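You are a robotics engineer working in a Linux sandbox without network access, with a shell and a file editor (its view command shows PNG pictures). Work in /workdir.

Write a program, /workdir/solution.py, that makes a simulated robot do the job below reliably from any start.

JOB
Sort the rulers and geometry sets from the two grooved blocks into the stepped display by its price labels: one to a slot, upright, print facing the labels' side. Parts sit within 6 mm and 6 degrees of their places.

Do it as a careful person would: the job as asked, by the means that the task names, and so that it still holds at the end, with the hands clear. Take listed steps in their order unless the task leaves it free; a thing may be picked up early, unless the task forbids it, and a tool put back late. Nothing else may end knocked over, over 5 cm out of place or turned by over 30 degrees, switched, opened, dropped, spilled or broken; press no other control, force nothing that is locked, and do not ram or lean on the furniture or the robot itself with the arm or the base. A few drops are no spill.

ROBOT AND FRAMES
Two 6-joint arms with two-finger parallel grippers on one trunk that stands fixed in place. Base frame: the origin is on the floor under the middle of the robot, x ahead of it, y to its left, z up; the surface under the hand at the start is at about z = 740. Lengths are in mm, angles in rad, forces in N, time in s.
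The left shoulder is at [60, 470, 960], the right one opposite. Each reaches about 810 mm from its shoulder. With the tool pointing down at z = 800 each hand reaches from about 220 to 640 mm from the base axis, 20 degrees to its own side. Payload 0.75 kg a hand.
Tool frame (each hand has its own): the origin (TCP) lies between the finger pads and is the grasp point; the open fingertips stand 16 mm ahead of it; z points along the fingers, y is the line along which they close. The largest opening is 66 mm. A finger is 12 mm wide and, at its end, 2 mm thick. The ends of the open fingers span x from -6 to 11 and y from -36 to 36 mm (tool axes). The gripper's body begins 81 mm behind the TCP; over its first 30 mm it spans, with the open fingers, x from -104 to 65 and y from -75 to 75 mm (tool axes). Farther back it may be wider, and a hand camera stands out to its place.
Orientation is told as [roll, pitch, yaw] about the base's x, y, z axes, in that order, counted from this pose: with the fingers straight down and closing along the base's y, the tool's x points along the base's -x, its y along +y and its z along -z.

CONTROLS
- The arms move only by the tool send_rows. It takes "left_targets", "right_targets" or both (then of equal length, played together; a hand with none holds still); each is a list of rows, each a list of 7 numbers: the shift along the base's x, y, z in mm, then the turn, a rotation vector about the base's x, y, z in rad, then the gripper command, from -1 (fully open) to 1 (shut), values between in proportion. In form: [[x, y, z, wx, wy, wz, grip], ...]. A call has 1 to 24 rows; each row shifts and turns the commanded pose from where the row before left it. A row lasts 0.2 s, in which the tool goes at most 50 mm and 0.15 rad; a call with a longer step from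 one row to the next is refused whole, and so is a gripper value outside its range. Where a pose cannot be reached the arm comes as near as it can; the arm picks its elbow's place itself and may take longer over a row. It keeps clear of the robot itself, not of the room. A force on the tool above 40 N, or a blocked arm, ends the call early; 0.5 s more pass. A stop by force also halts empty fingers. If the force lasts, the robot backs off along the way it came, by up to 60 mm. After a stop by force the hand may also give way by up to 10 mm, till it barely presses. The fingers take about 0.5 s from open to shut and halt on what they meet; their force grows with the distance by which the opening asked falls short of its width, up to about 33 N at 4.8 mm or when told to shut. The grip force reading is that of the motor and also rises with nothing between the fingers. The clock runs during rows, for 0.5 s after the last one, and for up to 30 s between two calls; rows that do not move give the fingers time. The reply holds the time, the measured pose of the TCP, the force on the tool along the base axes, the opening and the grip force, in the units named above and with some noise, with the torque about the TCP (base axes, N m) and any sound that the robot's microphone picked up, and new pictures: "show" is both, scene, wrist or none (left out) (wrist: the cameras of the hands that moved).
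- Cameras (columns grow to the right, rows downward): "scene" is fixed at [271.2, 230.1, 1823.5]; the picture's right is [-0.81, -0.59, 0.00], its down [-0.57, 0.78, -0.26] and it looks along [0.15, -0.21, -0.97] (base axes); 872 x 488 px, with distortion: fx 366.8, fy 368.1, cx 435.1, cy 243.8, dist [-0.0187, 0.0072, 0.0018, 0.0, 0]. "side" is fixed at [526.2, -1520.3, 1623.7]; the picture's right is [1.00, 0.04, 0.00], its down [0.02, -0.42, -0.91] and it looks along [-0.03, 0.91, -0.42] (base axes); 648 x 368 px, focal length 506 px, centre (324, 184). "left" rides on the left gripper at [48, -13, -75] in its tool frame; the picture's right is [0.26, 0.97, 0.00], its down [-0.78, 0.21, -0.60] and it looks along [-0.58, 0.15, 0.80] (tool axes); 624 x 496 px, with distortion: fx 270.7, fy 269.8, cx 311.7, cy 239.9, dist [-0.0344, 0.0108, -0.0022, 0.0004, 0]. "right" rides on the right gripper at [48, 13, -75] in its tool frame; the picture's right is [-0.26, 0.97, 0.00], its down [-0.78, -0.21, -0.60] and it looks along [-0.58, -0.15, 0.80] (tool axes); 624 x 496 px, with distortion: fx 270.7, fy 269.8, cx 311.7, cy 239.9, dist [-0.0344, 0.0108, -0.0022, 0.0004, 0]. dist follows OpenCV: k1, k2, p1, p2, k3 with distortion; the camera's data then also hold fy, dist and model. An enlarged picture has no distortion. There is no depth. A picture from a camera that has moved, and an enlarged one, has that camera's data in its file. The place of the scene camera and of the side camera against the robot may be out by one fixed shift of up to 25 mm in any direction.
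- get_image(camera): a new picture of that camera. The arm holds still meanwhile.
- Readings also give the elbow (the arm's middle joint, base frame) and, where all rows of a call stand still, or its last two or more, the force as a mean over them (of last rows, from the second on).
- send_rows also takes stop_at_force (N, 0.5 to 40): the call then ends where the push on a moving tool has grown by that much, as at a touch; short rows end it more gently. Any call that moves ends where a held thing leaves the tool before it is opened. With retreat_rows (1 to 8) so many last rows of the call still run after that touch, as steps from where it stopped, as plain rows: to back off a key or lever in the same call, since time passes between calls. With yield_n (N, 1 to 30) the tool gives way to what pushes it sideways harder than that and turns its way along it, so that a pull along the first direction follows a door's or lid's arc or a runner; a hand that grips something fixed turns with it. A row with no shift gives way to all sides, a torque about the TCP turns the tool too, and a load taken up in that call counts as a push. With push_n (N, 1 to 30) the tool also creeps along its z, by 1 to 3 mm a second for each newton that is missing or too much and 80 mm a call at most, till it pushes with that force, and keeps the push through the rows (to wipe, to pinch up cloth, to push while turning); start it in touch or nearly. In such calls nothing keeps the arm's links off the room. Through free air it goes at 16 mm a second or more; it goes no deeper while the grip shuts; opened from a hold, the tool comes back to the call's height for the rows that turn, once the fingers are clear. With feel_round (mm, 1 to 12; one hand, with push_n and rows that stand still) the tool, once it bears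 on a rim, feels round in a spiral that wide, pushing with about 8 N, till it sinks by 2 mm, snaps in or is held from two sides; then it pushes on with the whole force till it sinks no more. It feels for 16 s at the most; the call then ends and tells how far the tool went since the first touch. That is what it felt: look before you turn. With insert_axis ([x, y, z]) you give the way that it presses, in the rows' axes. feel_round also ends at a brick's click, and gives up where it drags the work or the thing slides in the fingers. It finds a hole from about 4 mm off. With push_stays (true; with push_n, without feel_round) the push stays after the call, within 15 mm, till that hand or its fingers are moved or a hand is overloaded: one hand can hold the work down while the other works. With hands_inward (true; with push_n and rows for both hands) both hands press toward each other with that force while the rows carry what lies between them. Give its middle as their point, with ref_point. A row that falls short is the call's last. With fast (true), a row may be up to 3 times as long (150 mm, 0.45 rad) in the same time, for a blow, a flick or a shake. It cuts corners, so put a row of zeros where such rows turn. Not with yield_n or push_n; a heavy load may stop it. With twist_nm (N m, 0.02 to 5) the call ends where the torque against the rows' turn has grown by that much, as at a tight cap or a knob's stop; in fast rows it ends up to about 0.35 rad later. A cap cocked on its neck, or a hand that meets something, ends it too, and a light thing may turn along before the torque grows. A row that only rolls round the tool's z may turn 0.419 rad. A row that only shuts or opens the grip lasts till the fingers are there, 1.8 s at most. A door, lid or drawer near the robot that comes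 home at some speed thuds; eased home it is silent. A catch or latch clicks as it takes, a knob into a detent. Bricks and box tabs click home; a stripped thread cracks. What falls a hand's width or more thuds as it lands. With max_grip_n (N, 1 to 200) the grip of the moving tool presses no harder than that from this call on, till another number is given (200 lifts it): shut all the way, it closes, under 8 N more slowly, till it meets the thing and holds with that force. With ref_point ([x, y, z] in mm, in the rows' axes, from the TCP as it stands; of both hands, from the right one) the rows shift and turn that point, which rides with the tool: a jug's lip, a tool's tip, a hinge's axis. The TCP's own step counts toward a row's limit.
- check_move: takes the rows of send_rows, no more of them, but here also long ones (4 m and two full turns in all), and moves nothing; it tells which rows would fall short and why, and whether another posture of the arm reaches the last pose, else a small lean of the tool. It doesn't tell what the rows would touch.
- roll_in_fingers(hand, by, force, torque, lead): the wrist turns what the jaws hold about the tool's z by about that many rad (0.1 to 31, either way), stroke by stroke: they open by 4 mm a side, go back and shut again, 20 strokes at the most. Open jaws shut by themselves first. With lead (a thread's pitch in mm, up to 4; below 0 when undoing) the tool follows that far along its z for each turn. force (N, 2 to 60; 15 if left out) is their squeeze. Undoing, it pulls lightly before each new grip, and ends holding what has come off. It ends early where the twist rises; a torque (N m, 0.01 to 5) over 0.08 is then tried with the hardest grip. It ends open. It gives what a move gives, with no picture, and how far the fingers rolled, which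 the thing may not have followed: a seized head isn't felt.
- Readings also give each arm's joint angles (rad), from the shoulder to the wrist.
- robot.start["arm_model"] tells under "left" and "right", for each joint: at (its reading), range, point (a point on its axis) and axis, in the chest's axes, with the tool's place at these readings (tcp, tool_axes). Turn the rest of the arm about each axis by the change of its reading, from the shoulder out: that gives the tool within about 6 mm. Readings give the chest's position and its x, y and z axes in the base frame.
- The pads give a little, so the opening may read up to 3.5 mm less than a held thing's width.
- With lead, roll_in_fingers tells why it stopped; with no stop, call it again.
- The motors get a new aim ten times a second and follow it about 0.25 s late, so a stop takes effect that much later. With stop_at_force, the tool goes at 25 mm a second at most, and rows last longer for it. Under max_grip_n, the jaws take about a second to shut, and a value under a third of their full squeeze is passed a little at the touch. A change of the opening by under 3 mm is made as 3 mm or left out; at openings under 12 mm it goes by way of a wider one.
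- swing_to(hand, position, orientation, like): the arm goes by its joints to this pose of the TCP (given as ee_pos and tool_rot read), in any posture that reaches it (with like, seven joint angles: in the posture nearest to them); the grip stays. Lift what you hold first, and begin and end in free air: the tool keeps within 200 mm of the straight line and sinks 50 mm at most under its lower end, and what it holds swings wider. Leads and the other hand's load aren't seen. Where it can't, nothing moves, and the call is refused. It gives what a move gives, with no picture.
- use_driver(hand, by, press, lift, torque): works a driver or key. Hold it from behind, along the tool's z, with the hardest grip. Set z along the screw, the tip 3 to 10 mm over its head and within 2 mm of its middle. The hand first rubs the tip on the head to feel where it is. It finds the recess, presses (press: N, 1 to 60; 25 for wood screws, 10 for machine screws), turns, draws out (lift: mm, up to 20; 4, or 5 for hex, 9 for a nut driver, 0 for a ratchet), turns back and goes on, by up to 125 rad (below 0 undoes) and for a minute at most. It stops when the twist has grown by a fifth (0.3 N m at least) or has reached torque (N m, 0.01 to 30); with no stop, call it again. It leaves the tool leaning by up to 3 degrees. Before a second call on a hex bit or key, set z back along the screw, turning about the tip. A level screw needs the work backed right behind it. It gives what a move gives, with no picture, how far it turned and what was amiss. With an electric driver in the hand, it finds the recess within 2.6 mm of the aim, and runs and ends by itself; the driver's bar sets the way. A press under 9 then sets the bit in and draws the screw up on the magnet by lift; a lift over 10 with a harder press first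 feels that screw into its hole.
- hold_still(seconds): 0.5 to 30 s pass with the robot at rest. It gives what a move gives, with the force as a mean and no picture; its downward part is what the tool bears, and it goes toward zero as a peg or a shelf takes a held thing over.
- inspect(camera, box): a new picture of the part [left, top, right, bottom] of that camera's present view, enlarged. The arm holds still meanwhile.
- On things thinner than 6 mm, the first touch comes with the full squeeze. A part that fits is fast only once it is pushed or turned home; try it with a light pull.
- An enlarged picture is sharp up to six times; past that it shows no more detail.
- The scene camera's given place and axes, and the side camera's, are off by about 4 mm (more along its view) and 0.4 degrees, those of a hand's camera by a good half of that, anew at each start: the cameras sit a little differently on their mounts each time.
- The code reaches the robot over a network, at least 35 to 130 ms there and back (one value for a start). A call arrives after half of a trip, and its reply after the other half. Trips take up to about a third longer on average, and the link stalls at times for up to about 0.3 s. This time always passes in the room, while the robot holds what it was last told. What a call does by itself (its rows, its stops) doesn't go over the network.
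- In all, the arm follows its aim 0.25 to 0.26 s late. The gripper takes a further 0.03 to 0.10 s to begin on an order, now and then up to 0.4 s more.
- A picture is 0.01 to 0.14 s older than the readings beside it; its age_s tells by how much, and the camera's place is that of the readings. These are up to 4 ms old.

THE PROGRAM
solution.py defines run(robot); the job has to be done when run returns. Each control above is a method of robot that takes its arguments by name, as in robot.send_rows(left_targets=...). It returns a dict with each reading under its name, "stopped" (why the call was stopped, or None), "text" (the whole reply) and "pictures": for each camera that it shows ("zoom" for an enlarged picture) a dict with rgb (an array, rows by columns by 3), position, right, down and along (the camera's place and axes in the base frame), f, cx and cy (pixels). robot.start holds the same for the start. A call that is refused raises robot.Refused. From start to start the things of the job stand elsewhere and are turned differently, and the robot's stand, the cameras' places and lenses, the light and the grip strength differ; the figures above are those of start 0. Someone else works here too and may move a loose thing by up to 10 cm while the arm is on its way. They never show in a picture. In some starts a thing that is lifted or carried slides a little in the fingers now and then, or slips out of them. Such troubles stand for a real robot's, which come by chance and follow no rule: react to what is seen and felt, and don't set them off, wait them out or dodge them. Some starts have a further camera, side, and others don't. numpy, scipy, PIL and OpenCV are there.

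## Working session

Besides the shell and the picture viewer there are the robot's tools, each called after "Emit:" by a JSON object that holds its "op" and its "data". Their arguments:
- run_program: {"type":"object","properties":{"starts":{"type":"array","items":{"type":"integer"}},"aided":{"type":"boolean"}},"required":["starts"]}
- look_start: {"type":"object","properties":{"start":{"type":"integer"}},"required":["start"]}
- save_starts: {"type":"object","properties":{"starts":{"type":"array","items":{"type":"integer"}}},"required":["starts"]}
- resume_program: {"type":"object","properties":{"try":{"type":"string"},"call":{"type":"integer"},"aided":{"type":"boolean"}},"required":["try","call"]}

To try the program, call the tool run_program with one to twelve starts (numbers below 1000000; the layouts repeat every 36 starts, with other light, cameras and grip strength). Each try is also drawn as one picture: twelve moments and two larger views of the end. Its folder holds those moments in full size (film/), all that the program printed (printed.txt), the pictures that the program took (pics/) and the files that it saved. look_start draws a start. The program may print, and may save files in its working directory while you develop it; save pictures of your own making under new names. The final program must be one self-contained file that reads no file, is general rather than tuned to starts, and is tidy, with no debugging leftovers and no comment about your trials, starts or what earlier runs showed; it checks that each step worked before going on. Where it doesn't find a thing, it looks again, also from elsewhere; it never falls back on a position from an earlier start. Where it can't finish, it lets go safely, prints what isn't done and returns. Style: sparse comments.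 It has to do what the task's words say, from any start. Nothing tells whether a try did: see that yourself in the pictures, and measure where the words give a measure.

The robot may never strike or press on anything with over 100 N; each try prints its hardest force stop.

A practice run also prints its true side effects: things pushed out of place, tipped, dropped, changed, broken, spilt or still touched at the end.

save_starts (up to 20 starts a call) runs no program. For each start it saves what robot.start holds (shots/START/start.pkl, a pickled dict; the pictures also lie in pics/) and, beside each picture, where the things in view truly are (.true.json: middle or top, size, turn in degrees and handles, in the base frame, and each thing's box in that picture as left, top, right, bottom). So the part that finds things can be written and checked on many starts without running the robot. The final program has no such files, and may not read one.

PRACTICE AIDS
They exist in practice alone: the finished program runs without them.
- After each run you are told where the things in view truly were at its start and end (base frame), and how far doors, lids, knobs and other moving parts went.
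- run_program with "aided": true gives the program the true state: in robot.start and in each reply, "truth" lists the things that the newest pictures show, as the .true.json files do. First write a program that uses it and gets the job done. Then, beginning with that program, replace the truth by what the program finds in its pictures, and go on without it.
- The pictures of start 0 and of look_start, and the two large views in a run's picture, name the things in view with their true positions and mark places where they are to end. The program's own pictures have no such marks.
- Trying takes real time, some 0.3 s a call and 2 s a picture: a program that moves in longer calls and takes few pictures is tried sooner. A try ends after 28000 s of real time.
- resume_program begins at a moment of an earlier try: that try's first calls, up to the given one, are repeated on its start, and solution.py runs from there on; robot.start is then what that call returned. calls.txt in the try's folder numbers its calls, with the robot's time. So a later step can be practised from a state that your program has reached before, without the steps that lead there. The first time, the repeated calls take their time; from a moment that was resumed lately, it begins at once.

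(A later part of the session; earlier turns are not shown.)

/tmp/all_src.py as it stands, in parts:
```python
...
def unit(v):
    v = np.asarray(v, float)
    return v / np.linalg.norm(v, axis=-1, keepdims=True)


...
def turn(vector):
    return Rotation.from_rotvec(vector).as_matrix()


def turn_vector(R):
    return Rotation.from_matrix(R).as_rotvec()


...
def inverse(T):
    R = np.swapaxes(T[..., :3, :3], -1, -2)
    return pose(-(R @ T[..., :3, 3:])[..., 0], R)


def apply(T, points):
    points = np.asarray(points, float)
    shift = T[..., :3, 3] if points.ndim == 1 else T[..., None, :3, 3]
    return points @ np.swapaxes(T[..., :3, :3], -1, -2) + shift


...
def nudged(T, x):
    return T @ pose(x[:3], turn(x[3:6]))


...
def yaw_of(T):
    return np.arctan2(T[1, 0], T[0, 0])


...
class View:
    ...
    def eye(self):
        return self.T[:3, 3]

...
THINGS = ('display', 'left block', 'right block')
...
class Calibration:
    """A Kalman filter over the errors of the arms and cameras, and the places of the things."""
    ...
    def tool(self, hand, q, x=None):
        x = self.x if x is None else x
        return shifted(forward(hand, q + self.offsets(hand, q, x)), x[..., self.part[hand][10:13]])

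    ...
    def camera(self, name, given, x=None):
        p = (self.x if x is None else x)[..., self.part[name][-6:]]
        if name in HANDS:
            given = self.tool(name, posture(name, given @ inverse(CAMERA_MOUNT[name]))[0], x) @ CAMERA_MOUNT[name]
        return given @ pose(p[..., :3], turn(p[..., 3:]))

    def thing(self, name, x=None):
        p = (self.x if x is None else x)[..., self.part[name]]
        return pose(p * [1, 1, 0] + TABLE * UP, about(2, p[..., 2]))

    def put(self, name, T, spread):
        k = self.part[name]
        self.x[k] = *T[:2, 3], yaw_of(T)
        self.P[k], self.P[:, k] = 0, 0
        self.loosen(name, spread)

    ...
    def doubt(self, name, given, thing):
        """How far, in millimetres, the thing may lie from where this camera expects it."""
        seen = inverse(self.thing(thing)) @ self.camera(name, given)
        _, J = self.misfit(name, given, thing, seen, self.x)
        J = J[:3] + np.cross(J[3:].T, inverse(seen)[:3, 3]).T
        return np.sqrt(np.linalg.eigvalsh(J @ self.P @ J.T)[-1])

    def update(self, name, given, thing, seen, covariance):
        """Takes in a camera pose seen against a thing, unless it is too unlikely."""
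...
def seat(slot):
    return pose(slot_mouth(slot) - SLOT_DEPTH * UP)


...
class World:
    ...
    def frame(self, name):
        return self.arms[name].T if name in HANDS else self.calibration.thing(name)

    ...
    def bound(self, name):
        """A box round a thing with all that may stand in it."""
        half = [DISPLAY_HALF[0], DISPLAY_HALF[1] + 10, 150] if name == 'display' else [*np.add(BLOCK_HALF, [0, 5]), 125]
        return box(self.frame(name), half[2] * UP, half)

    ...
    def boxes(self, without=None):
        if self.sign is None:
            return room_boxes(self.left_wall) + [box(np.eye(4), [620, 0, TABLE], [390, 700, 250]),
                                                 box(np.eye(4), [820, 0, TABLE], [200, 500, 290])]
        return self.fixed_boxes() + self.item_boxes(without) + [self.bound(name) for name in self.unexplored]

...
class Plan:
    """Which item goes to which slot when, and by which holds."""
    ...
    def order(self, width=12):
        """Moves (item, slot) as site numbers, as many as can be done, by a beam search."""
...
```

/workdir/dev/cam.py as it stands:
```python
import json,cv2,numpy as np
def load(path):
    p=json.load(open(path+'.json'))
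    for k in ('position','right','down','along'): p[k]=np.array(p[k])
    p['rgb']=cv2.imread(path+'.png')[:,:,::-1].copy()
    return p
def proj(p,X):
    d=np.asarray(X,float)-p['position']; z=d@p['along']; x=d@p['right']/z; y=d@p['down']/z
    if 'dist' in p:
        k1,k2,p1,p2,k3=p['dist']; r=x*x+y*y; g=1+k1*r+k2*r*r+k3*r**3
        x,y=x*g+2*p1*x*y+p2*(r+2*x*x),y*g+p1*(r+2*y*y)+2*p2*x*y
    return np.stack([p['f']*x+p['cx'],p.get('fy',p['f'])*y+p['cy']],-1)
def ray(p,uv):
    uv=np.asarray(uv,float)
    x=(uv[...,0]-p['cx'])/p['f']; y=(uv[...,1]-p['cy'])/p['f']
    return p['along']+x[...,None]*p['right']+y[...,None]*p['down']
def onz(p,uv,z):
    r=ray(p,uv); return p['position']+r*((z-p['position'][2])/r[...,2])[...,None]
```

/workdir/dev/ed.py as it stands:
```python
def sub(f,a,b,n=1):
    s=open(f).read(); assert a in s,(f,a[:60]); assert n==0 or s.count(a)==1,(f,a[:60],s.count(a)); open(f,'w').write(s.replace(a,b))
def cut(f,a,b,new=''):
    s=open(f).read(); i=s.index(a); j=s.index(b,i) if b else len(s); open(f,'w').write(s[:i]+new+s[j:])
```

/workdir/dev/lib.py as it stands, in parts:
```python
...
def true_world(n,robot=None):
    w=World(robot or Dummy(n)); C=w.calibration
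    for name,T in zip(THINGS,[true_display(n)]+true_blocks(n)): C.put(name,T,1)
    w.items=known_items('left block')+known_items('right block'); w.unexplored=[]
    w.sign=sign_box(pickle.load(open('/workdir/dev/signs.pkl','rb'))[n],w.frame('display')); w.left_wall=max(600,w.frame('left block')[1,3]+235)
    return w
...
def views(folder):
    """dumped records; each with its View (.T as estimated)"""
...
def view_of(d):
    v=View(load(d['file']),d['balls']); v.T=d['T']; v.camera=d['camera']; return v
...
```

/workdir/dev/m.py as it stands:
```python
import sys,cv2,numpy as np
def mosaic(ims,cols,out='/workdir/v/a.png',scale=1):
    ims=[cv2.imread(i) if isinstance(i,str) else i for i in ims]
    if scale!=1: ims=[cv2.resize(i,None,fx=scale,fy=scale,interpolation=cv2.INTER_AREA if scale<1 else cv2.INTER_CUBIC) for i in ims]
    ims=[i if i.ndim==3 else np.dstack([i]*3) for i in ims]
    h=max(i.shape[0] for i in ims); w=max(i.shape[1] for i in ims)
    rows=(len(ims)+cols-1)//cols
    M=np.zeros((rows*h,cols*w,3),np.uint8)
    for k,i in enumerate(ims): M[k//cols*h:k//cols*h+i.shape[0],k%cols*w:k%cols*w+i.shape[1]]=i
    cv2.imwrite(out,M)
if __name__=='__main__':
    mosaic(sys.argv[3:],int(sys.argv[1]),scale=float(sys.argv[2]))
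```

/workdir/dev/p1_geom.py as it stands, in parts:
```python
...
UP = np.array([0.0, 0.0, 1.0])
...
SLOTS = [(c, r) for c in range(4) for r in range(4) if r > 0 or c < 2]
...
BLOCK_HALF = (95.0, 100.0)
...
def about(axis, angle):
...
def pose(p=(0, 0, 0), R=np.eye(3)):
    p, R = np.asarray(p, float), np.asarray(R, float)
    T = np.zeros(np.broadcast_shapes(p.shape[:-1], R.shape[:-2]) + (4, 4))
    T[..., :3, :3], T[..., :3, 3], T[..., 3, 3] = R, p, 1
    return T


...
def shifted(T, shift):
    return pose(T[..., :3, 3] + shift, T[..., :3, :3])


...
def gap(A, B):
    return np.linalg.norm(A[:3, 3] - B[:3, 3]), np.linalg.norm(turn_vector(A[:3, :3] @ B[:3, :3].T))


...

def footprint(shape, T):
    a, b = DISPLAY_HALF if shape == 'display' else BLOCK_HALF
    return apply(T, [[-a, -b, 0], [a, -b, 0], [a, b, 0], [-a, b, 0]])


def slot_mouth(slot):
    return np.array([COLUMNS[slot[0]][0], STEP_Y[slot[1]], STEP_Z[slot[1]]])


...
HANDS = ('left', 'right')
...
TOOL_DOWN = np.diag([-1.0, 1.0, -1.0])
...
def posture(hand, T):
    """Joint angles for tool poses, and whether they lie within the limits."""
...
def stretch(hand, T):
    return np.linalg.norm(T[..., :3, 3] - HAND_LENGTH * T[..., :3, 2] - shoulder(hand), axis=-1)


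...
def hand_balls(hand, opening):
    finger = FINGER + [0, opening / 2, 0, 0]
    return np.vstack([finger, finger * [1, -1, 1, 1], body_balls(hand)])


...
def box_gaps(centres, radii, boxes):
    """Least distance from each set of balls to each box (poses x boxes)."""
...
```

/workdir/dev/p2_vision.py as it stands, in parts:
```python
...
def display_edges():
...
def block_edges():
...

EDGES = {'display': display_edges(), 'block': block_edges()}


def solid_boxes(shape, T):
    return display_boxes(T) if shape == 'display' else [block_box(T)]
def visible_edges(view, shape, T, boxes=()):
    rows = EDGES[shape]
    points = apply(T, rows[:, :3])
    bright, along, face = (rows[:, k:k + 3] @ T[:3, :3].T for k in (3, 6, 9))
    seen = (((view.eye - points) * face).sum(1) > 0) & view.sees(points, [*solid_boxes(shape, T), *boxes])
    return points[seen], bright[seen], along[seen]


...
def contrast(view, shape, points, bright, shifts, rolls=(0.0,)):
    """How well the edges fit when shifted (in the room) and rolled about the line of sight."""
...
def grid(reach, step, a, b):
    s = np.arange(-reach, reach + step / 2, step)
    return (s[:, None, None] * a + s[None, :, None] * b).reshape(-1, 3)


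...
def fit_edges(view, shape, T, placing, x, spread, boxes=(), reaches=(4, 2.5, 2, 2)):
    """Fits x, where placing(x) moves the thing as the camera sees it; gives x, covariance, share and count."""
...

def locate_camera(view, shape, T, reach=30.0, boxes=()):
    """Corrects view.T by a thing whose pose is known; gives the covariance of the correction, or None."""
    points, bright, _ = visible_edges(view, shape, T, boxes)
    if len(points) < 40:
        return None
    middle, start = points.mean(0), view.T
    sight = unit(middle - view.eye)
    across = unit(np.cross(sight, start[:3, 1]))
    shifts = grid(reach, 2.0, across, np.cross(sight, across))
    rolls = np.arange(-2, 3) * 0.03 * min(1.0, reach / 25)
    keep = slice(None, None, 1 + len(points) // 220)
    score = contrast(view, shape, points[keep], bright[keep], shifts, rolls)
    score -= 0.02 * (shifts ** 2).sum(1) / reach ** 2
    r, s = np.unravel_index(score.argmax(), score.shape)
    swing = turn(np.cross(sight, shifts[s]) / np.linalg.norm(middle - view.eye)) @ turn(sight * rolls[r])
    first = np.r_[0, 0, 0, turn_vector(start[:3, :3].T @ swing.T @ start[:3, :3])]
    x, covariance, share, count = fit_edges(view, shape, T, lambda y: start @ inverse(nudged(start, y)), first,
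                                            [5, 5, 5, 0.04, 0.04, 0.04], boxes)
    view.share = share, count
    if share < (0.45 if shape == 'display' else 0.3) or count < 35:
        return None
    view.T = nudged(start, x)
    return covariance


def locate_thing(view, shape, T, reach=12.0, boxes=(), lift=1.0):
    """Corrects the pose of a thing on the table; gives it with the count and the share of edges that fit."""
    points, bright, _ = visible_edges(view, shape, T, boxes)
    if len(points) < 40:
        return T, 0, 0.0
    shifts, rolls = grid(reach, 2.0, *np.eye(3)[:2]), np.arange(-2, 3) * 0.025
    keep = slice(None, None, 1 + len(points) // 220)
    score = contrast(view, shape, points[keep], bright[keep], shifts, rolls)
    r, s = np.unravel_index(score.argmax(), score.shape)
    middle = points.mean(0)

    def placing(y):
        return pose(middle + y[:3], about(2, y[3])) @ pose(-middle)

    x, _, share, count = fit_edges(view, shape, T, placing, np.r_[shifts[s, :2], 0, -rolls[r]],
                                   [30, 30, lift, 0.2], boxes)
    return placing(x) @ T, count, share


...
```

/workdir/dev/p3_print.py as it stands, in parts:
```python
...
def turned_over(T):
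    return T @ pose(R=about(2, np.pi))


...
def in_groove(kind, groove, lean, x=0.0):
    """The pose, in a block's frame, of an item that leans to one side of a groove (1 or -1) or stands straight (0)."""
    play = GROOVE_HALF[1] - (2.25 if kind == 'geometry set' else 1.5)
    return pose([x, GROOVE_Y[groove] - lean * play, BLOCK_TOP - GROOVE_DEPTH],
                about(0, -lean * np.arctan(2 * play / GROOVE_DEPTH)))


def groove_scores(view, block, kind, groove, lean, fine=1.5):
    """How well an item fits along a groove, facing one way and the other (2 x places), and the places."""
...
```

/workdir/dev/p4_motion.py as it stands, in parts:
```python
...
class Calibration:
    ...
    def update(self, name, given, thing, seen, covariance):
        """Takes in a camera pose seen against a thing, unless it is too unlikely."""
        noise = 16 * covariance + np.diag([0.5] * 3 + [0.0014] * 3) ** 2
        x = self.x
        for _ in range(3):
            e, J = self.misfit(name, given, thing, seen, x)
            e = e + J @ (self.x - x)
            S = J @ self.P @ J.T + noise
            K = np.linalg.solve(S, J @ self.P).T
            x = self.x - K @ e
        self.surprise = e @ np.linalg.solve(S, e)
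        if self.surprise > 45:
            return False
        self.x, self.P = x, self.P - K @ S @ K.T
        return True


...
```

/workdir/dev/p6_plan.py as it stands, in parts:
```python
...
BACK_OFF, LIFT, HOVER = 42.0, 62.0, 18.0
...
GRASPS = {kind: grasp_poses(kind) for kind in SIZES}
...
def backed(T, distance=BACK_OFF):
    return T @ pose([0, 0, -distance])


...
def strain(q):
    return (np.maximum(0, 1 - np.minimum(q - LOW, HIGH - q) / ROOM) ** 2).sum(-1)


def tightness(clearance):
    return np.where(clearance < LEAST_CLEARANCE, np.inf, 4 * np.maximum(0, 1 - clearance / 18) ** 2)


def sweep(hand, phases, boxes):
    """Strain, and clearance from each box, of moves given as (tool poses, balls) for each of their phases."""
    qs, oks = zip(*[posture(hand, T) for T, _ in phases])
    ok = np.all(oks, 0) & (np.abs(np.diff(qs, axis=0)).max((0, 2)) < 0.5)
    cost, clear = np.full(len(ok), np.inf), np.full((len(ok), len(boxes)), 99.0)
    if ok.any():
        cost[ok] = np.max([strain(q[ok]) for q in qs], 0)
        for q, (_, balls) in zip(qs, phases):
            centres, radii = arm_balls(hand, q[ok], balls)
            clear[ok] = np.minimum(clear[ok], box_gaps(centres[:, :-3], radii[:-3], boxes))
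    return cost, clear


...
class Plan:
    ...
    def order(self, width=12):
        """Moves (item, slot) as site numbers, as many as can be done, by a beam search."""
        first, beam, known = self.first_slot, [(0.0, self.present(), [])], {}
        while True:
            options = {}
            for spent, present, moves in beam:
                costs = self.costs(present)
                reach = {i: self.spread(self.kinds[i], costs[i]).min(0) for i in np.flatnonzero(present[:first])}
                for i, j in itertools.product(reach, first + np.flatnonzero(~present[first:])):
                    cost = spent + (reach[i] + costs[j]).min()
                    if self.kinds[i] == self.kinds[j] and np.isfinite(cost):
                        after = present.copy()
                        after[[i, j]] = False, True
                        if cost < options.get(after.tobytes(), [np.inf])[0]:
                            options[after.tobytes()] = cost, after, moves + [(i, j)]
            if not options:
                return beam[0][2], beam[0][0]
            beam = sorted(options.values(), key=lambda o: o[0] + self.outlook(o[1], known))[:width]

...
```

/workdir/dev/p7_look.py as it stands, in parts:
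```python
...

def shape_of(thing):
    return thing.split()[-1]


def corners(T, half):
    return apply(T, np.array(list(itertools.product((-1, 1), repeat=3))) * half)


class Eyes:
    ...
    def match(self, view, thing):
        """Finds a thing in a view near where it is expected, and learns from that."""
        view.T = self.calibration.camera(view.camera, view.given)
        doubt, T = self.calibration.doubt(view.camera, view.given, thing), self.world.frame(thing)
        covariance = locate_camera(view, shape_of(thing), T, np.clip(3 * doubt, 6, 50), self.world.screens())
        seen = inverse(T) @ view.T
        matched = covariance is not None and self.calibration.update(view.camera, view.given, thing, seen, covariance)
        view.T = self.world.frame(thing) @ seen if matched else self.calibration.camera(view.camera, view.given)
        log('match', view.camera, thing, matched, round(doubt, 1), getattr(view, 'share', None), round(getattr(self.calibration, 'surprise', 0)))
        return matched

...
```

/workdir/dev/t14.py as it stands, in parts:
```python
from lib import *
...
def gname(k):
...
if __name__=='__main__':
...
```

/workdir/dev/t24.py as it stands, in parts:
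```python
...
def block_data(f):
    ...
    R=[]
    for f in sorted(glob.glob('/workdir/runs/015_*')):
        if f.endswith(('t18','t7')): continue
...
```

```bash
cd /workdir/dev; cat > /tmp/e.py <<'E'
from ed import *
cut('p2_vision.py','def locate_camera(','def locate_thing(','''def locate_camera(view, shape, T, reach=30.0, boxes=()):
    """Corrects view.T by a thing whose pose is known; gives the covariance of the correction, or None."""
    points, bright, _ = visible_edges(view, shape, T, boxes)
    if len(points) < 40:
        return None
    middle, start, wide = points.mean(0), view.T, reach > 20
    sight = unit(middle - view.eye)
    across = unit(np.cross(sight, start[:3, 1]))
    shifts = grid(reach, 2.5 if wide else 2.0, across, np.cross(sight, across))
    rolls = np.arange(-3, 4) * 0.03 * min(1.0, reach / 40)
    keep = slice(None, None, 1 + len(points) // 220)
    score = contrast(view, shape, points[keep], bright[keep], shifts, rolls)
    score -= 0.02 * (shifts ** 2).sum(1) / reach ** 2
    fits = []
    # The rows of slots look alike, so a wide search weighs several peaks.
    for _ in range(4 if wide else 1):
        r, s = np.unravel_index(score.argmax(), score.shape)
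        score[:, np.linalg.norm(shifts - shifts[s], axis=1) < 14] = -1
        swing = turn(np.cross(sight, shifts[s]) / np.linalg.norm(middle - view.eye)) @ turn(sight * rolls[r])
        first = np.r_[0, 0, 0, turn_vector(start[:3, :3].T @ swing.T @ start[:3, :3])]
        fits.append(fit_edges(view, shape, T, lambda y: start @ inverse(nudged(start, y)), first,
                              [5, 5, 5, 0.04, 0.04, 0.04], boxes, (6, 4, 2.5, 2, 2)[not wide:]))
    x, covariance, share, count = max(fits, key=lambda f: f[2] * f[3])
    view.share = share, count
    if share < LEAST_SHARE[shape][wide] or count < 45:
        return None
    view.T = nudged(start, x)
    return covariance


''')
sub('p2_vision.py',"EDGES = {'display': display_edges(), 'block': block_edges()}\n","EDGES = {'display': display_edges(), 'block': block_edges()}\n# The share of the edges in view that has to fit, after a narrow search and after a wide one.\nLEAST_SHARE = {'display': (0.45, 0.76), 'block': (0.33, 0.42)}\n")
sub('p7_look.py','np.clip(3 * doubt, 6, 50)','np.clip(3 * doubt, 6, 90)')
E
python /tmp/e.py; cat > t27.py <<'E'
# replays the calibration views of recorded runs with the present matching
from lib import *
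for f in sys.argv[1:]:
    f='/workdir/runs/'+f; V=views(f); C=Calibration(); out=[]; t=time.time()
    for n in THINGS: C.put(n,V[3]['things'][n],20)
    for d in V:
        if d['items'] or 'thing' not in d: continue
        v=view_of(d); th=d['thing']; v.T=C.camera(v.camera,v.given); doubt=C.doubt(v.camera,v.given,th); T=C.thing(th); v.share=(0,0); C.surprise=-1
        cov=locate_camera(v,shape_of(th),T,np.clip(3*doubt,6,90))
        ok=cov is not None and C.update(v.camera,v.given,th,inverse(T)@v.T,cov)
        out.append(f"{v.camera[0]}{th[0]}{'' if ok else '!'} {doubt:.0f}/{v.share[0]*100:.0f}/{v.share[1]}/{C.surprise:.0f}")
    print(f[-7:],round(time.time()-t),' '.join(out))
E
python t27.py 015_start18 015_start7 015_start20 015_start49
```

```text
start18 3 sd 28/100/362/0 sl 24/78/187/1 sr 23/71/177/0 sl 2/74/176/0 sr 2/73/183/0 ld 32/60/208/11 ld 9/65/256/18 ld 7/58/179/5 ld 3/69/211/10 ld 2/57/188/6 ll! 3/25/62/-1 ll! 3/21/48/-1 ll! 3/50/112/60 ll! 3/20/46/-1 ll! 3/39/89/78 ll! 3/14/34/-1 lr! 3/15/36/-1 lr 3/38/90/30 rd 33/66/224/7 rd 9/65/235/12 rd 4/66/228/6 rd 4/60/176/9 rd 2/66/217/7 rr! 2/23/57/-1 rr! 3/38/91/45 rr 2/30/72/35 rr 2/33/78/5 rr 1/38/82/26 rr! 2/19/46/-1 rl 3/42/100/37 rl! 2/21/51/-1
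_start7 3 sd 28/100/377/0 sl 24/81/203/0 sr 23/79/199/0 sl 2/84/211/0 sr 2/80/200/0 ld 31/99/381/3 ld 10/100/374/1 ld 6/97/338/2 ld 3/97/337/1 ld 3/100/377/2 ll 3/62/156/9 ll 2/63/136/9 ll 1/58/118/3 ll 1/58/128/2 ll 1/68/162/1 ll 1/60/148/2 lr 2/73/175/3 lr 1/66/157/8 rd! 29/17/60/-1 rd 30/68/239/20 rd 10/73/283/12 rd 5/70/248/13 rd 3/73/258/3 rr 2/53/125/26 rr! 1/60/149/90 rr! 2/46/102/60 rr! 2/50/126/132 rr 2/53/127/31 rr! 1/51/122/56 rl! 1/10/25/-1 rl! 2/17/41/-1
start20 3 sd 28/99/389/0 sl 24/79/199/0 sr 23/78/196/0 sl 2/80/201/0 sr 2/83/208/0 ld 31/100/295/9 ld 10/99/369/1 ld 7/94/309/6 ld 3/100/392/1 ld 2/100/384/1 ll 3/51/126/6 ll 1/56/121/17 ll 1/65/155/9 ll 1/62/156/4 ll 1/76/176/5 ll 1/65/147/4 lr 2/69/166/7 lr 2/68/162/11 rd 30/93/335/6 rd 10/83/310/1 rd 4/90/352/1 rd 2/97/380/1 rd 4/100/391/2 rd 2/97/375/2 rr 1/58/128/2 rr 1/56/140/1 rr 1/51/121/1 rr 1/56/140/2 rr 1/56/139/4 rr 2/70/154/3 rl 1/64/153/6 rl 1/62/147/4
start49 3 sd 27/100/392/1 sl 24/76/191/0 sr 23/75/189/0 sl 2/78/196/0 sr 2/75/189/0 ld 31/99/335/1 ld 11/100/347/4 ld 5/100/340/2 ld 3/100/317/2 ld 2/100/341/1 ll 3/59/143/2 ll 2/73/172/1 ll 1/74/173/2 ll 1/60/133/2 ll 1/61/145/1 ll 1/50/108/1 lr 2/69/166/0 lr 1/59/143/0 rd 31/93/346/1 rd 10/91/311/2 rd 5/99/386/1 rd 2/99/337/1 rd 2/97/311/1 rd 1/96/373/1 rr 2/49/110/2 rr 2/70/161/4 rr 1/73/175/4 rr 1/54/137/1 rr 1/53/119/3 rr 1/58/145/0 rl 2/72/173/1 rl 1/69/165/1Traceback (most recent call last):
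  File "/tmp/e.py", line 1, in <module>
    from ed import *
ModuleNotFoundError: No module named 'ed'
```

```bash
cd /workdir/dev; export PYTHONPATH=/workdir/dev; python /tmp/e.py && python t27.py 015_start18 015_start7 015_start4 015_start5 015_start46 015_start16 015_start17 015_start12| sed 's/ s[lrd] [0-9/]*//g'
```

```text
Traceback (most recent call last):
  File "/workdir/dev/t27.py", line 2, in <module>
    from lib import *
  File "/workdir/dev/lib.py", line 4, in <module>
    exec(compile(_src,'/tmp/all_src.py','exec'))
    ~~~~^^^^^^^^^^^^^^^^^^^^^^^^^^^^^^^^^^^^^^^^
  File "/tmp/all_src.py", line 7, in <module>
    import cv2
ModuleNotFoundError: No module named 'cv2'
```

```bash
cd /workdir/dev; echo $PYTHONPATH; python t27.py 015_start18 015_start7 015_start4 015_start5 015_start46 015_start16 015_start17 015_start12| sed 's/ s[lrd] [0-9/]*//g'
```

```text
  File "/workdir/dev/t27.py", line 9, in <module>
    cov=locate_camera(v,shape_of(th),T,np.clip(3*doubt,6,90))
  File "/tmp/all_src.py", line 599, in locate_camera
    if share < LEAST_SHARE[shape][wide] or count < 45:
               ~~~~~~~~~~~~~~~~~~^^^^^^
TypeError: tuple indices must be integers or slices, not numpy.bool
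```

```bash
cd /workdir/dev; sed -i 's/if self.surprise > 45:/if self.surprise > 28:/' p4_motion.py; cat >> p3_print.py <<'E'


class Survey:
    """Adds up what pictures show of the items in a block."""

    def __init__(self):
        self.sums, self.places, self.sights = {}, {}, []

    def add(self, view, block):
        self.sights.append(unit(view.eye - apply(block, 135 * UP)))
        for key in itertools.product(SIZES, range(len(GROOVE_Y)), (-1, 0, 1)):
            scores, self.places[key[0]] = groove_scores(view, block, *key)
            self.sums[key] = self.sums.get(key, 0) + scores

    def findings(self):
        """Score, kind and pose in the block of what may stand in it, the best first."""
        scores, found = {key: total / len(self.sights) for key, total in self.sums.items()}, []
        while True:
            kind, groove, lean = key = max(scores, key=lambda key: scores[key].max())
            face, k = np.unravel_index(scores[key].argmax(), scores[key].shape)
            if scores[key][face, k] < 0.03:
                return found
            T = in_groove(kind, groove, lean, self.places[kind][k])
            found.append((scores[key][face, k], kind, turned_over(T) if face else T))
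            for (other, g, _), score in scores.items():
                if g == groove:
                    score[:, np.abs(self.places[other] - T[0, 3]) < (SIZES[kind][0] + SIZES[other][0]) / 2 - 3] = 0
E
cat > t28.py <<'E'
from t24 import *
R=[]
for f in sys.argv[1:]:
    for name,vs,K in block_data('/workdir/runs/'+f):
        t=time.time(); S=Survey()
        for v in vs: S.add(v,np.eye(4))
        F=S.findings(); out=[]
        for sc,kind,T in F[:9]:
            it=min(K,key=lambda i:np.linalg.norm(i.local[:3,3]-T[:3,3])); d,a=gap(it.local,T)
            out.append(f"{kind[0]}{sc*100:.0f}"+('?' if d>6 or it.kind!=kind else ('F' if a>1 else 'L' if a>.03 else '')+(f'({d:.1f})' if d>1.6 else '')))
        print(f[-2:],name[0],len(vs),round(time.time()-t),' '.join(out),flush=True); R.append((f,name,S,K))
E
(python t28.py 015_start4 015_start5 015_start46 015_start16 > /tmp/o1 &  python t28.py 015_start17 015_start12 015_start20 015_start49 > /tmp/o2; wait); cat /tmp/o1 /tmp/o2
```

```text
t4 l 9 12 s53 l37 v30 g28 l26 s26 v16 v4? v4?
t4 r 9 12 l46 v36 s35 l34 g25 g16 s13 v4?
t5 l 9 12 l34 v34 s29 s23 l20 v20 g18 v5?
t5 r 9 12 l48 v40 s37 g32 l31 g17 s7 v5? v4?
46 l 9 12 s33 l31 v27 l21 g19 s19 v12 v4? s3?
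46 r 9 11 l34 s31 v30 l28 g20(1.7) g17L s15 v5?
16 l 9 11 s56 l33 g29 v27 l26 s15 v12 v6? v4?
16 r 9 12 l43 v40 s40 l36 g29 s20 g18 v5? s4?
17 l 9 13 s34 v28 l25 l21 g16 s13 v12 l5?
17 r 9 12 l36 s36 v35 l30 g23 s16 g14(1.7) l4? s3?
12 l 9 12 s51 l37 g26 l26 v25 s23 v18 v5? v4?
12 r 9 12 v32 s30 l29 l20 g16(1.7) g15 s12
20 l 9 11 s44 l33 v31 s26 g22 l21 v15 l4? v4?
20 r 9 11 l48 s42 v42 l33 g26 s16 g14(1.7) v5? v4?
49 l 9 11 v24 v22 l21 l21 g21 s17 s15
49 r 9 12 l40 v34 s33 l26 g26 g17 s12 v5?
```

```bash
cd /workdir/dev; cat > t29.py <<'E'
# which displacements of which thing make a layout's plan complete
from lib import *
def full(w,width=4):
    P=Plan(w); m,c=P.order(width); return 14-len(m),c
for s in map(int,sys.argv[1:]):
    w=true_world(s); t=time.time(); P=Plan(w); t1=time.time(); m,c=P.order(4); print(s,'missing',14-len(m),f'{t1-t:.1f} {time.time()-t1:.1f}',[(n[0],w.frame(n)[:2,3].round(),round(np.degrees(yaw_of(w.frame(n))))) for n in THINGS],flush=True)
E
python t29.py 0 1 2 3 6 8 9 11 14 15 19 23; python t14.py 9 15 2 1 | cut -c1-170
```

```text
0 missing 3 1.7 0.1 [('d', array([573.,  28.]), -88), ('l', array([409., 348.]), -85), ('r', array([ 469., -324.]), -65)]
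1 missing 3 1.6 0.1 [('d', array([564.,  52.]), 91), ('l', array([580., 423.]), -63), ('r', array([ 554., -297.]), -99)]
2 missing 3 1.6 0.1 [('d', array([557.,  18.]), 68), ('l', array([566., 377.]), -118), ('r', array([ 504., -323.]), -92)]
3 missing 4 1.6 0.1 [('d', array([574., 115.]), 59), ('l', array([494., 478.]), -87), ('r', array([ 582., -255.]), -113)]
6 missing 5 1.6 0.1 [('d', array([502.,  71.]), 24), ('l', array([587., 398.]), -55), ('r', array([ 539., -245.]), -69)]
8 missing 3 1.6 0.1 [('d', array([539.,  59.]), -98), ('l', array([477., 369.]), -94), ('r', array([ 560., -280.]), -120)]
9 missing 3 1.6 0.1 [('d', array([551.,  65.]), -90), ('l', array([402., 404.]), -102), ('r', array([ 525., -277.]), -89)]
11 missing 2 1.6 0.1 [('d', array([529.,  67.]), -104), ('l', array([416., 432.]), -105), ('r', array([ 477., -300.]), -74)]
14 missing 5 1.6 0.1 [('d', array([563.,  65.]), -101), ('l', array([469., 399.]), -100), ('r', array([ 532., -271.]), -95)]
15 missing 2 1.6 0.1 [('d', array([441.,  10.]), -129), ('l', array([506., 370.]), -61), ('r', array([ 483., -314.]), -90)]
19 missing 6 1.7 0.1 [('d', array([474.,  71.]), -96), ('l', array([540., 421.]), -94), ('r', array([ 545., -297.]), -76)]
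23 missing 1 1.7 0.2 [('d', array([453.,  22.]), -99), ('l', array([493., 345.]), -84), ('r', array([ 517., -348.]), -65)]
9 left out at start 0
   s#8 0.0 ['R30/-18f 91 fixed', 'R30/-18 91 fixed', 'R45/-18f 91 fixed', 'R45/-18 91 fixed', 'R60/-18f 91 fixed']
   s2 inf ['L-90/-18 -18 l1', 'L-90/-18f -18 l1', 'L-90/-55 -18 l1', 'L-75/-18 -20 l1', 'L-75/-55 -20 l1']
15 left out at start 2
   l#0 0.0 ['L-15/-18 91 fixed', 'L-15/-18f 47 fixed', 'L-30/-18 45 fixed', 'L-30/-18f 21 fixed', 'L-45/-18 1 fixed']
   l#7 0.0 ['R30/-18 91 fixed', 'R30/-18f 91 fixed', 'R45/-18 91 fixed', 'R45/-18f 91 fixed', 'R60/-18 91 fixed']
   l1 inf []
   l2 inf []
2 left out at start 1
   l#0 inf []
   v#2 inf ['L75/-18f -30 g3', 'L75/-18 -30 g3', 'L75/-55f -33 g3', 'L75/-55 -33 g3', 'L90/-18f -36 g3']
   g#12 0.0 ['R-0/-18 91 fixed', 'R-0/-18f 91 fixed', 'R15/-18 91 fixed', 'R15/-18f 91 fixed', 'R30/-18 91 fixed']
   l3 0.0 ['R-15/-18 21 l2', 'R-15/-18f 21 l2', 'R-30/-18 19 l2', 'R-30/-18f 19 l2', 'R-45/-18f 18 l2']
   v3 1.4 ['R-45/-18 9 s3', 'R-45/-18f 8 l2', 'R-60/-18f 5 s3', 'R-60/-18 -4 s3', 'L60/-18f -14 g3']
   g1 inf []
1 left out at start 3
   l#0 inf ['L-45/-18 2 fixed', 'L-45/-18f 0 fixed', 'L-60/-18 -31 fixed', 'L-60/-18f -33 fixed', 'L-75/-18f -46 fixed']
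   s#1 inf ['L-15/-18f 1 l#0', 'L-45/-18 -0 l#0', 'L-45/-18f -1 l#0', 'L-60/-18f -6 v#2', 'L-60/-18 -7 v#2']
   v#2 inf ['L-30/-18 -24 fixed', 'L-30/-18f -36 fixed', 'L-90/-18 -46 fixed', 'L-90/-18f -46 fixed', 'L-60/-18 -46 fixed']
   l0 inf []
   s0 inf []
   v3 2.2 ['L30/-18f 7 g3', 'L30/-18 -1 g3', 'L45/-18f -8 g3', 'L60/-18f -14 g3', 'R-60/-18 -14 l3']
```

```bash
cd /workdir/dev; sed -i 's/\.max((0, 2)) < 0.5)/.max((0, 2), initial=0) < 0.5)/' p6_plan.py; (python t30.py 0 1 2 3 6 8 >/tmp/o1 2>&1 & python t30.py 9 11 14 15 19 23 >/tmp/o2 2>&1; wait); cat /tmp/o1 /tmp/o2
```

```text
0 8 3 r(0, -1, -1, -0.35)65R 34mm 17d g-5 ->3 r(0, 1, 0, -0.35)35R 2mm 20d g-0 ->3 none
1 16 3 d(1, 1, 1, 0.35)35L 12mm 7d g-109 ->3 l(0, -1, -1, -0.35)65L 34mm 17d g-4 ->2 r(0, 1, -1, 0.35)65R 34mm 17d g-5 ->2 none
2 11 3 l(0, 1, -1, 0.35)65L 34mm 17d g-20 ->1 d(1, 1, 1, -0.35)50L 37mm 7d g-22 ->0
3 14 4 l(0, -1, -1, -0.35)65L 34mm 17d g-5 ->4 r(0, 1, -1, 0.35)65R 34mm 17d g-3 ->4 l(0, 1, 0, 0)50L 18mm 17d g-0 ->4 l(0, 1, 1, 0)20L 34mm 20d g-0 ->4 none
6 13 5 r(0, 1, -1, 0.35)65R 34mm 17d g-457 ->1 l(0, -1, -1, -0.35)50L 27mm 13d g-1 ->0
8 13 3 d(1, -1, 1, -0.35)35R 12mm 7d g-65 ->2 r(1, 1, 1, 0)20R 16mm 4d g-2 ->2 l(0, -1, -1, -0.35)50L 27mm 13d g-1 ->2 none
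9 5 3 r(0, 1, -1, 0.35)50R 27mm 13d g-7 ->2 none
11 10 2 d(1, -1, 1, -0.35)65R 22mm 13d g-238 ->1 r(0, 1, -1, 0.35)65R 34mm 17d g-7 ->1 none
14 18 5 d(1, -1, 1, -0.35)50R 17mm 10d g-203 ->3 r(0, 1, 0, 0.35)35R 33mm 4d g-2 ->3 l(0, -1, 1, -0.35)20L 19mm 2d g-1 ->3 l(0, 1, -1, 0.35)35L 9mm 11d g-0 ->3 l(0, -1, 1, 0.35)35L 20mm 20d g-0 ->3
15 6 2 d(1, -1, -1, -0.35)50L 37mm 7d g-32 ->0
19 12 6 r(0, 1, -1, 0.35)65R 34mm 17d g-284 ->2 l(0, 1, -1, 0.35)65L 34mm 17d g-130 ->0
23 6 1 r(0, -1, -1, -0.35)65R 34mm 17d g-23 ->0
```

```bash
cd /workdir/dev; cat >> p6_plan.py <<'E'


# ---------------------------------------------------------------- bringing things within reach

TIP = np.array([2.5, 0.0, 16.0])
WALL_OPENING = 22.0
MOST_SHIFT, MOST_TURN = 40.0, 0.38
# How far from its middle a thing's weight rests on the table, on average.
BEARING = {'display': 130.0, 'block': 100.0}


@dataclass
class Shove:
    """The display is drawn by the wall before one of its slots; a block is pushed on a side."""
    thing: str
    point: np.ndarray
    shift: np.ndarray
    after: np.ndarray
    hand: str = None
    tool: np.ndarray = None

    def tool_at(self, fraction, tool, before):
        turned = self.after[:3, :3] @ before[:3, :3].T if self.thing == 'display' else np.eye(3)
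        R = turn(fraction * turn_vector(turned)) @ tool[..., :3, :3]
        return pose(self.point + fraction * self.shift - R @ TIP, R)

    def clear_of(self, tool, distance):
        return backed(tool, distance) if self.thing == 'display' else shifted(tool, -distance * unit(self.shift))


def slid(shape, T, point, shift):
    """Where a thing ends on the table when one point of it is shifted."""
    for k in range(4):
        across = np.cross(UP, point + shift * k / 4 - T[:3, 3]) / BEARING[shape]
        move = np.linalg.solve(np.eye(3) + np.outer(across, across), shift / 4)
        T = pose(T[:3, 3] + move, about(2, across @ move / BEARING[shape]) @ T[:3, :3])
    return T


def handles(thing):
    """Points of a thing by which it can be moved, each with a way to move it."""
    if thing == 'display':
        return [(slot_mouth(slot) - [0, 12.5, 10], about(2, k * np.pi / 8)[0]) for slot in SLOTS for k in range(16)]
    return [(about(2, k * np.pi / 2) @ [-BLOCK_HALF[k % 2], along, 25], about(2, k * np.pi / 2 + skew)[:, 0])
            for k in range(4) for along in (-78, -40, 0, 40, 78) for skew in (-0.3, 0, 0.3)]


def awkwardness(grasps, T):
    """How hard it is to reach the sites on a thing at T, given the top grasps of each in its frame."""
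    at = np.array([T @ grasps, shifted(T @ grasps, LIFT * UP)])
    costs = [strain(posture(hand, at)[0] * [1, 1, 1, 1, 1, 0]) + np.maximum(stretch(hand, at) - 590, 0) / 8
             for hand in HANDS]
    return ((np.max(costs, 1) + 2.5 * (1 - grasps[..., 2, 2] ** 2)).min((0, 2)) ** 2).sum()


class Shoves:
    """Finds a small move of the display or of a block that lets more of the work be done."""

    def __init__(self, plan, origins):
        self.plan, self.world, self.origins = plan, plan.world, origins

    def supposing(self, shove):
        world = copy.copy(self.world)
        world.calibration = copy.deepcopy(world.calibration)
        world.calibration.put(shove.thing, shove.after, 1)
        return world

    def candidates(self, thing):
        world, T = self.world, self.world.frame(thing)
        sites = ([(world.column_kinds[s[0]], seat(s)) for s in SLOTS] if thing == 'display'
                 else [(item.kind, item.local) for item in world.items if item.holder == thing])
        if not sites:
            return []
        grasps = np.array([local @ GRASPS[kind][:26:2] for kind, local in sites])
        now, found = awkwardness(grasps, T), []
        for (point, way), distance in itertools.product(handles(thing), (18, 32, 46)):
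            point, shift = apply(T, point), distance * T[:3, :3] @ way
            after = slid(shape_of(thing), T, point, shift)
            moved, turned = gap(after, self.origins[thing])
            if moved < MOST_SHIFT and turned < MOST_TURN:
                found.append((awkwardness(grasps, after) - now + moved / 100, Shove(thing, point, shift, after)))
        return sorted((f for f in found if f[0] < 0), key=lambda f: f[0])

    def elbow_room(self, thing, T):
        outline = footprint(shape_of(thing), T) + 20 * UP
        points = np.linspace(outline, np.roll(outline, 1, 0), 12).reshape(1, -1, 3)
        others = self.world.room()[1:] + [self.world.bound(name) for name in THINGS if name != thing]
        return box_gaps(points, np.zeros(48), others).min()

    def fit_hand(self, shove):
        """Chooses the hand and its pose; tells whether there is any."""
        before, rng = self.world.frame(shove.thing), self.world.rng
        if shove.thing == 'display':
            R = before[:3, :3] @ np.array([about(1, slant) @ about(2, flip) @ TOOL_DOWN
                                           for slant in np.linspace(-0.6, 0.6, 7) for flip in (0, np.pi)])
        else:
            way = unit(shove.shift)
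            z = unit(rng.uniform([0.3, -0.7, 0.4], [1.2, 0.7, 1.2], (200, 3)) @ [way, np.cross(UP, way), -UP])
            y = unit(np.cross(z, rng.normal(size=z.shape)))
            R = np.stack([np.cross(y, z), y, z], -1)
        start, best = shove.tool_at(0, pose(R=R), before), 3.0
        for hand in HANDS:
            balls = hand_balls(hand, WALL_OPENING if shove.thing == 'display' else 3)
            rear = balls[balls[:, 2] < -20]
            a, near = sweep(hand, [(shove.clear_of(start, 30), balls), (start, rear)], self.world.boxes())
            b, far = sweep(hand, [(shove.tool_at(1, start, before), rear)], self.supposing(shove).boxes())
            costs = np.maximum(a, b) + tightness(np.minimum(near, far).min(1) - 3)
            if costs.min() < best:
                best, shove.hand, shove.tool = costs.min(), hand, start[costs.argmin()]
        return shove.hand is not None

    def best(self, possible):
        """The most useful shove, given how many items can be placed without one; None if none helps."""
        options = []
        for thing in THINGS:
            room, tried = min(self.elbow_room(thing, self.world.frame(thing)), 8) - 1, []
            for gain, shove in self.candidates(thing):
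                like = any(np.dot(gap(shove.after, other), [1, 150]) < 10 for other in tried)
                if len(tried) < 7 and not like and self.elbow_room(thing, shove.after) > room and self.fit_hand(shove):
                    tried.append(shove.after)
                    more = len(Plan(self.supposing(shove), self.plan).order(4)) - possible
                    options.append((gain / 30 - more, shove))
        worth, shove = min(options, key=lambda o: o[0], default=(0, None))
        return shove if worth < -0.1 else None
E
python - <<'E'
from ed import *
sub('p6_plan.py',"return beam[0][2], beam[0][0]","return beam[0][2]")
cut('p7_look.py','def shape_of(thing):','def corners(')
sub('p1_geom.py','def footprint(shape, T):','''def shape_of(thing):
    return thing.split()[-1]


def footprint(shape, T):''')
E
cat > t30.py <<'E'
from lib import *
if 'CD' in os.environ: BEARING.update(display=float(os.environ['CD']),block=float(os.environ['CB']))
for s in map(int,sys.argv[1:]):
    w=true_world(s); origin={n:w.frame(n) for n in THINGS}; P=Plan(w); m=P.order(); out=[14-len(m)]; t=time.time()
    for k in range(6):
        if len(m)==14: break
        sh=Shoves(P,origin).best(len(m))
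        if sh is None: out.append('NONE'); break
        w.calibration.put(sh.thing,sh.after,1); P=Plan(w,P); m=P.order(); d,a=gap(sh.after,origin[sh.thing])
        out.append(f"| {sh.thing[0]}{np.linalg.norm(sh.shift):.0f}{sh.hand[0].upper()} {d:.0f}mm {np.degrees(a):.0f}d ->{14-len(m)}")
    print(s,round(time.time()-t),*out,flush=True)
E
(python t30.py 0 1 2 3 6 8 >/tmp/o1 2>&1 & python t30.py 9 11 14 15 19 23 >/tmp/o2 2>&1; wait); cat /tmp/o1 /tmp/o2
```

```text
0 5 3 | d32L 32mm 1d ->0
1 14 3 | d46R 39mm 7d ->3 | l46L 28mm 11d ->0
2 15 3 | l46L 28mm 11d ->1 | d46R 40mm 7d ->0
3 37 5 | d32L 27mm 5d ->2 | d32L 39mm 12d ->3 | d46L 32mm 21d ->1 | d18L 34mm 21d ->0
6 23 5 | r46R 28mm 11d ->4 | r18R 39mm 16d ->1 | l46L 28mm 11d ->0
8 4 3 | d46L 38mm 7d ->0
9 6 1 | d46L 38mm 8d ->0
11 6 2 | d46L 37mm 8d ->0
14 8 5 | d46L 38mm 7d ->0
15 5 2 | d46L 39mm 7d ->0
19 39 6 | r46R 28mm 11d ->2 | l32L 25mm 6d ->2 | l18L 37mm 10d ->2 | r18R 39mm 16d ->2 | d46L 38mm 7d ->2 | l18L 38mm 14d ->2
23 9 1 | r46R 28mm 11d ->0
```

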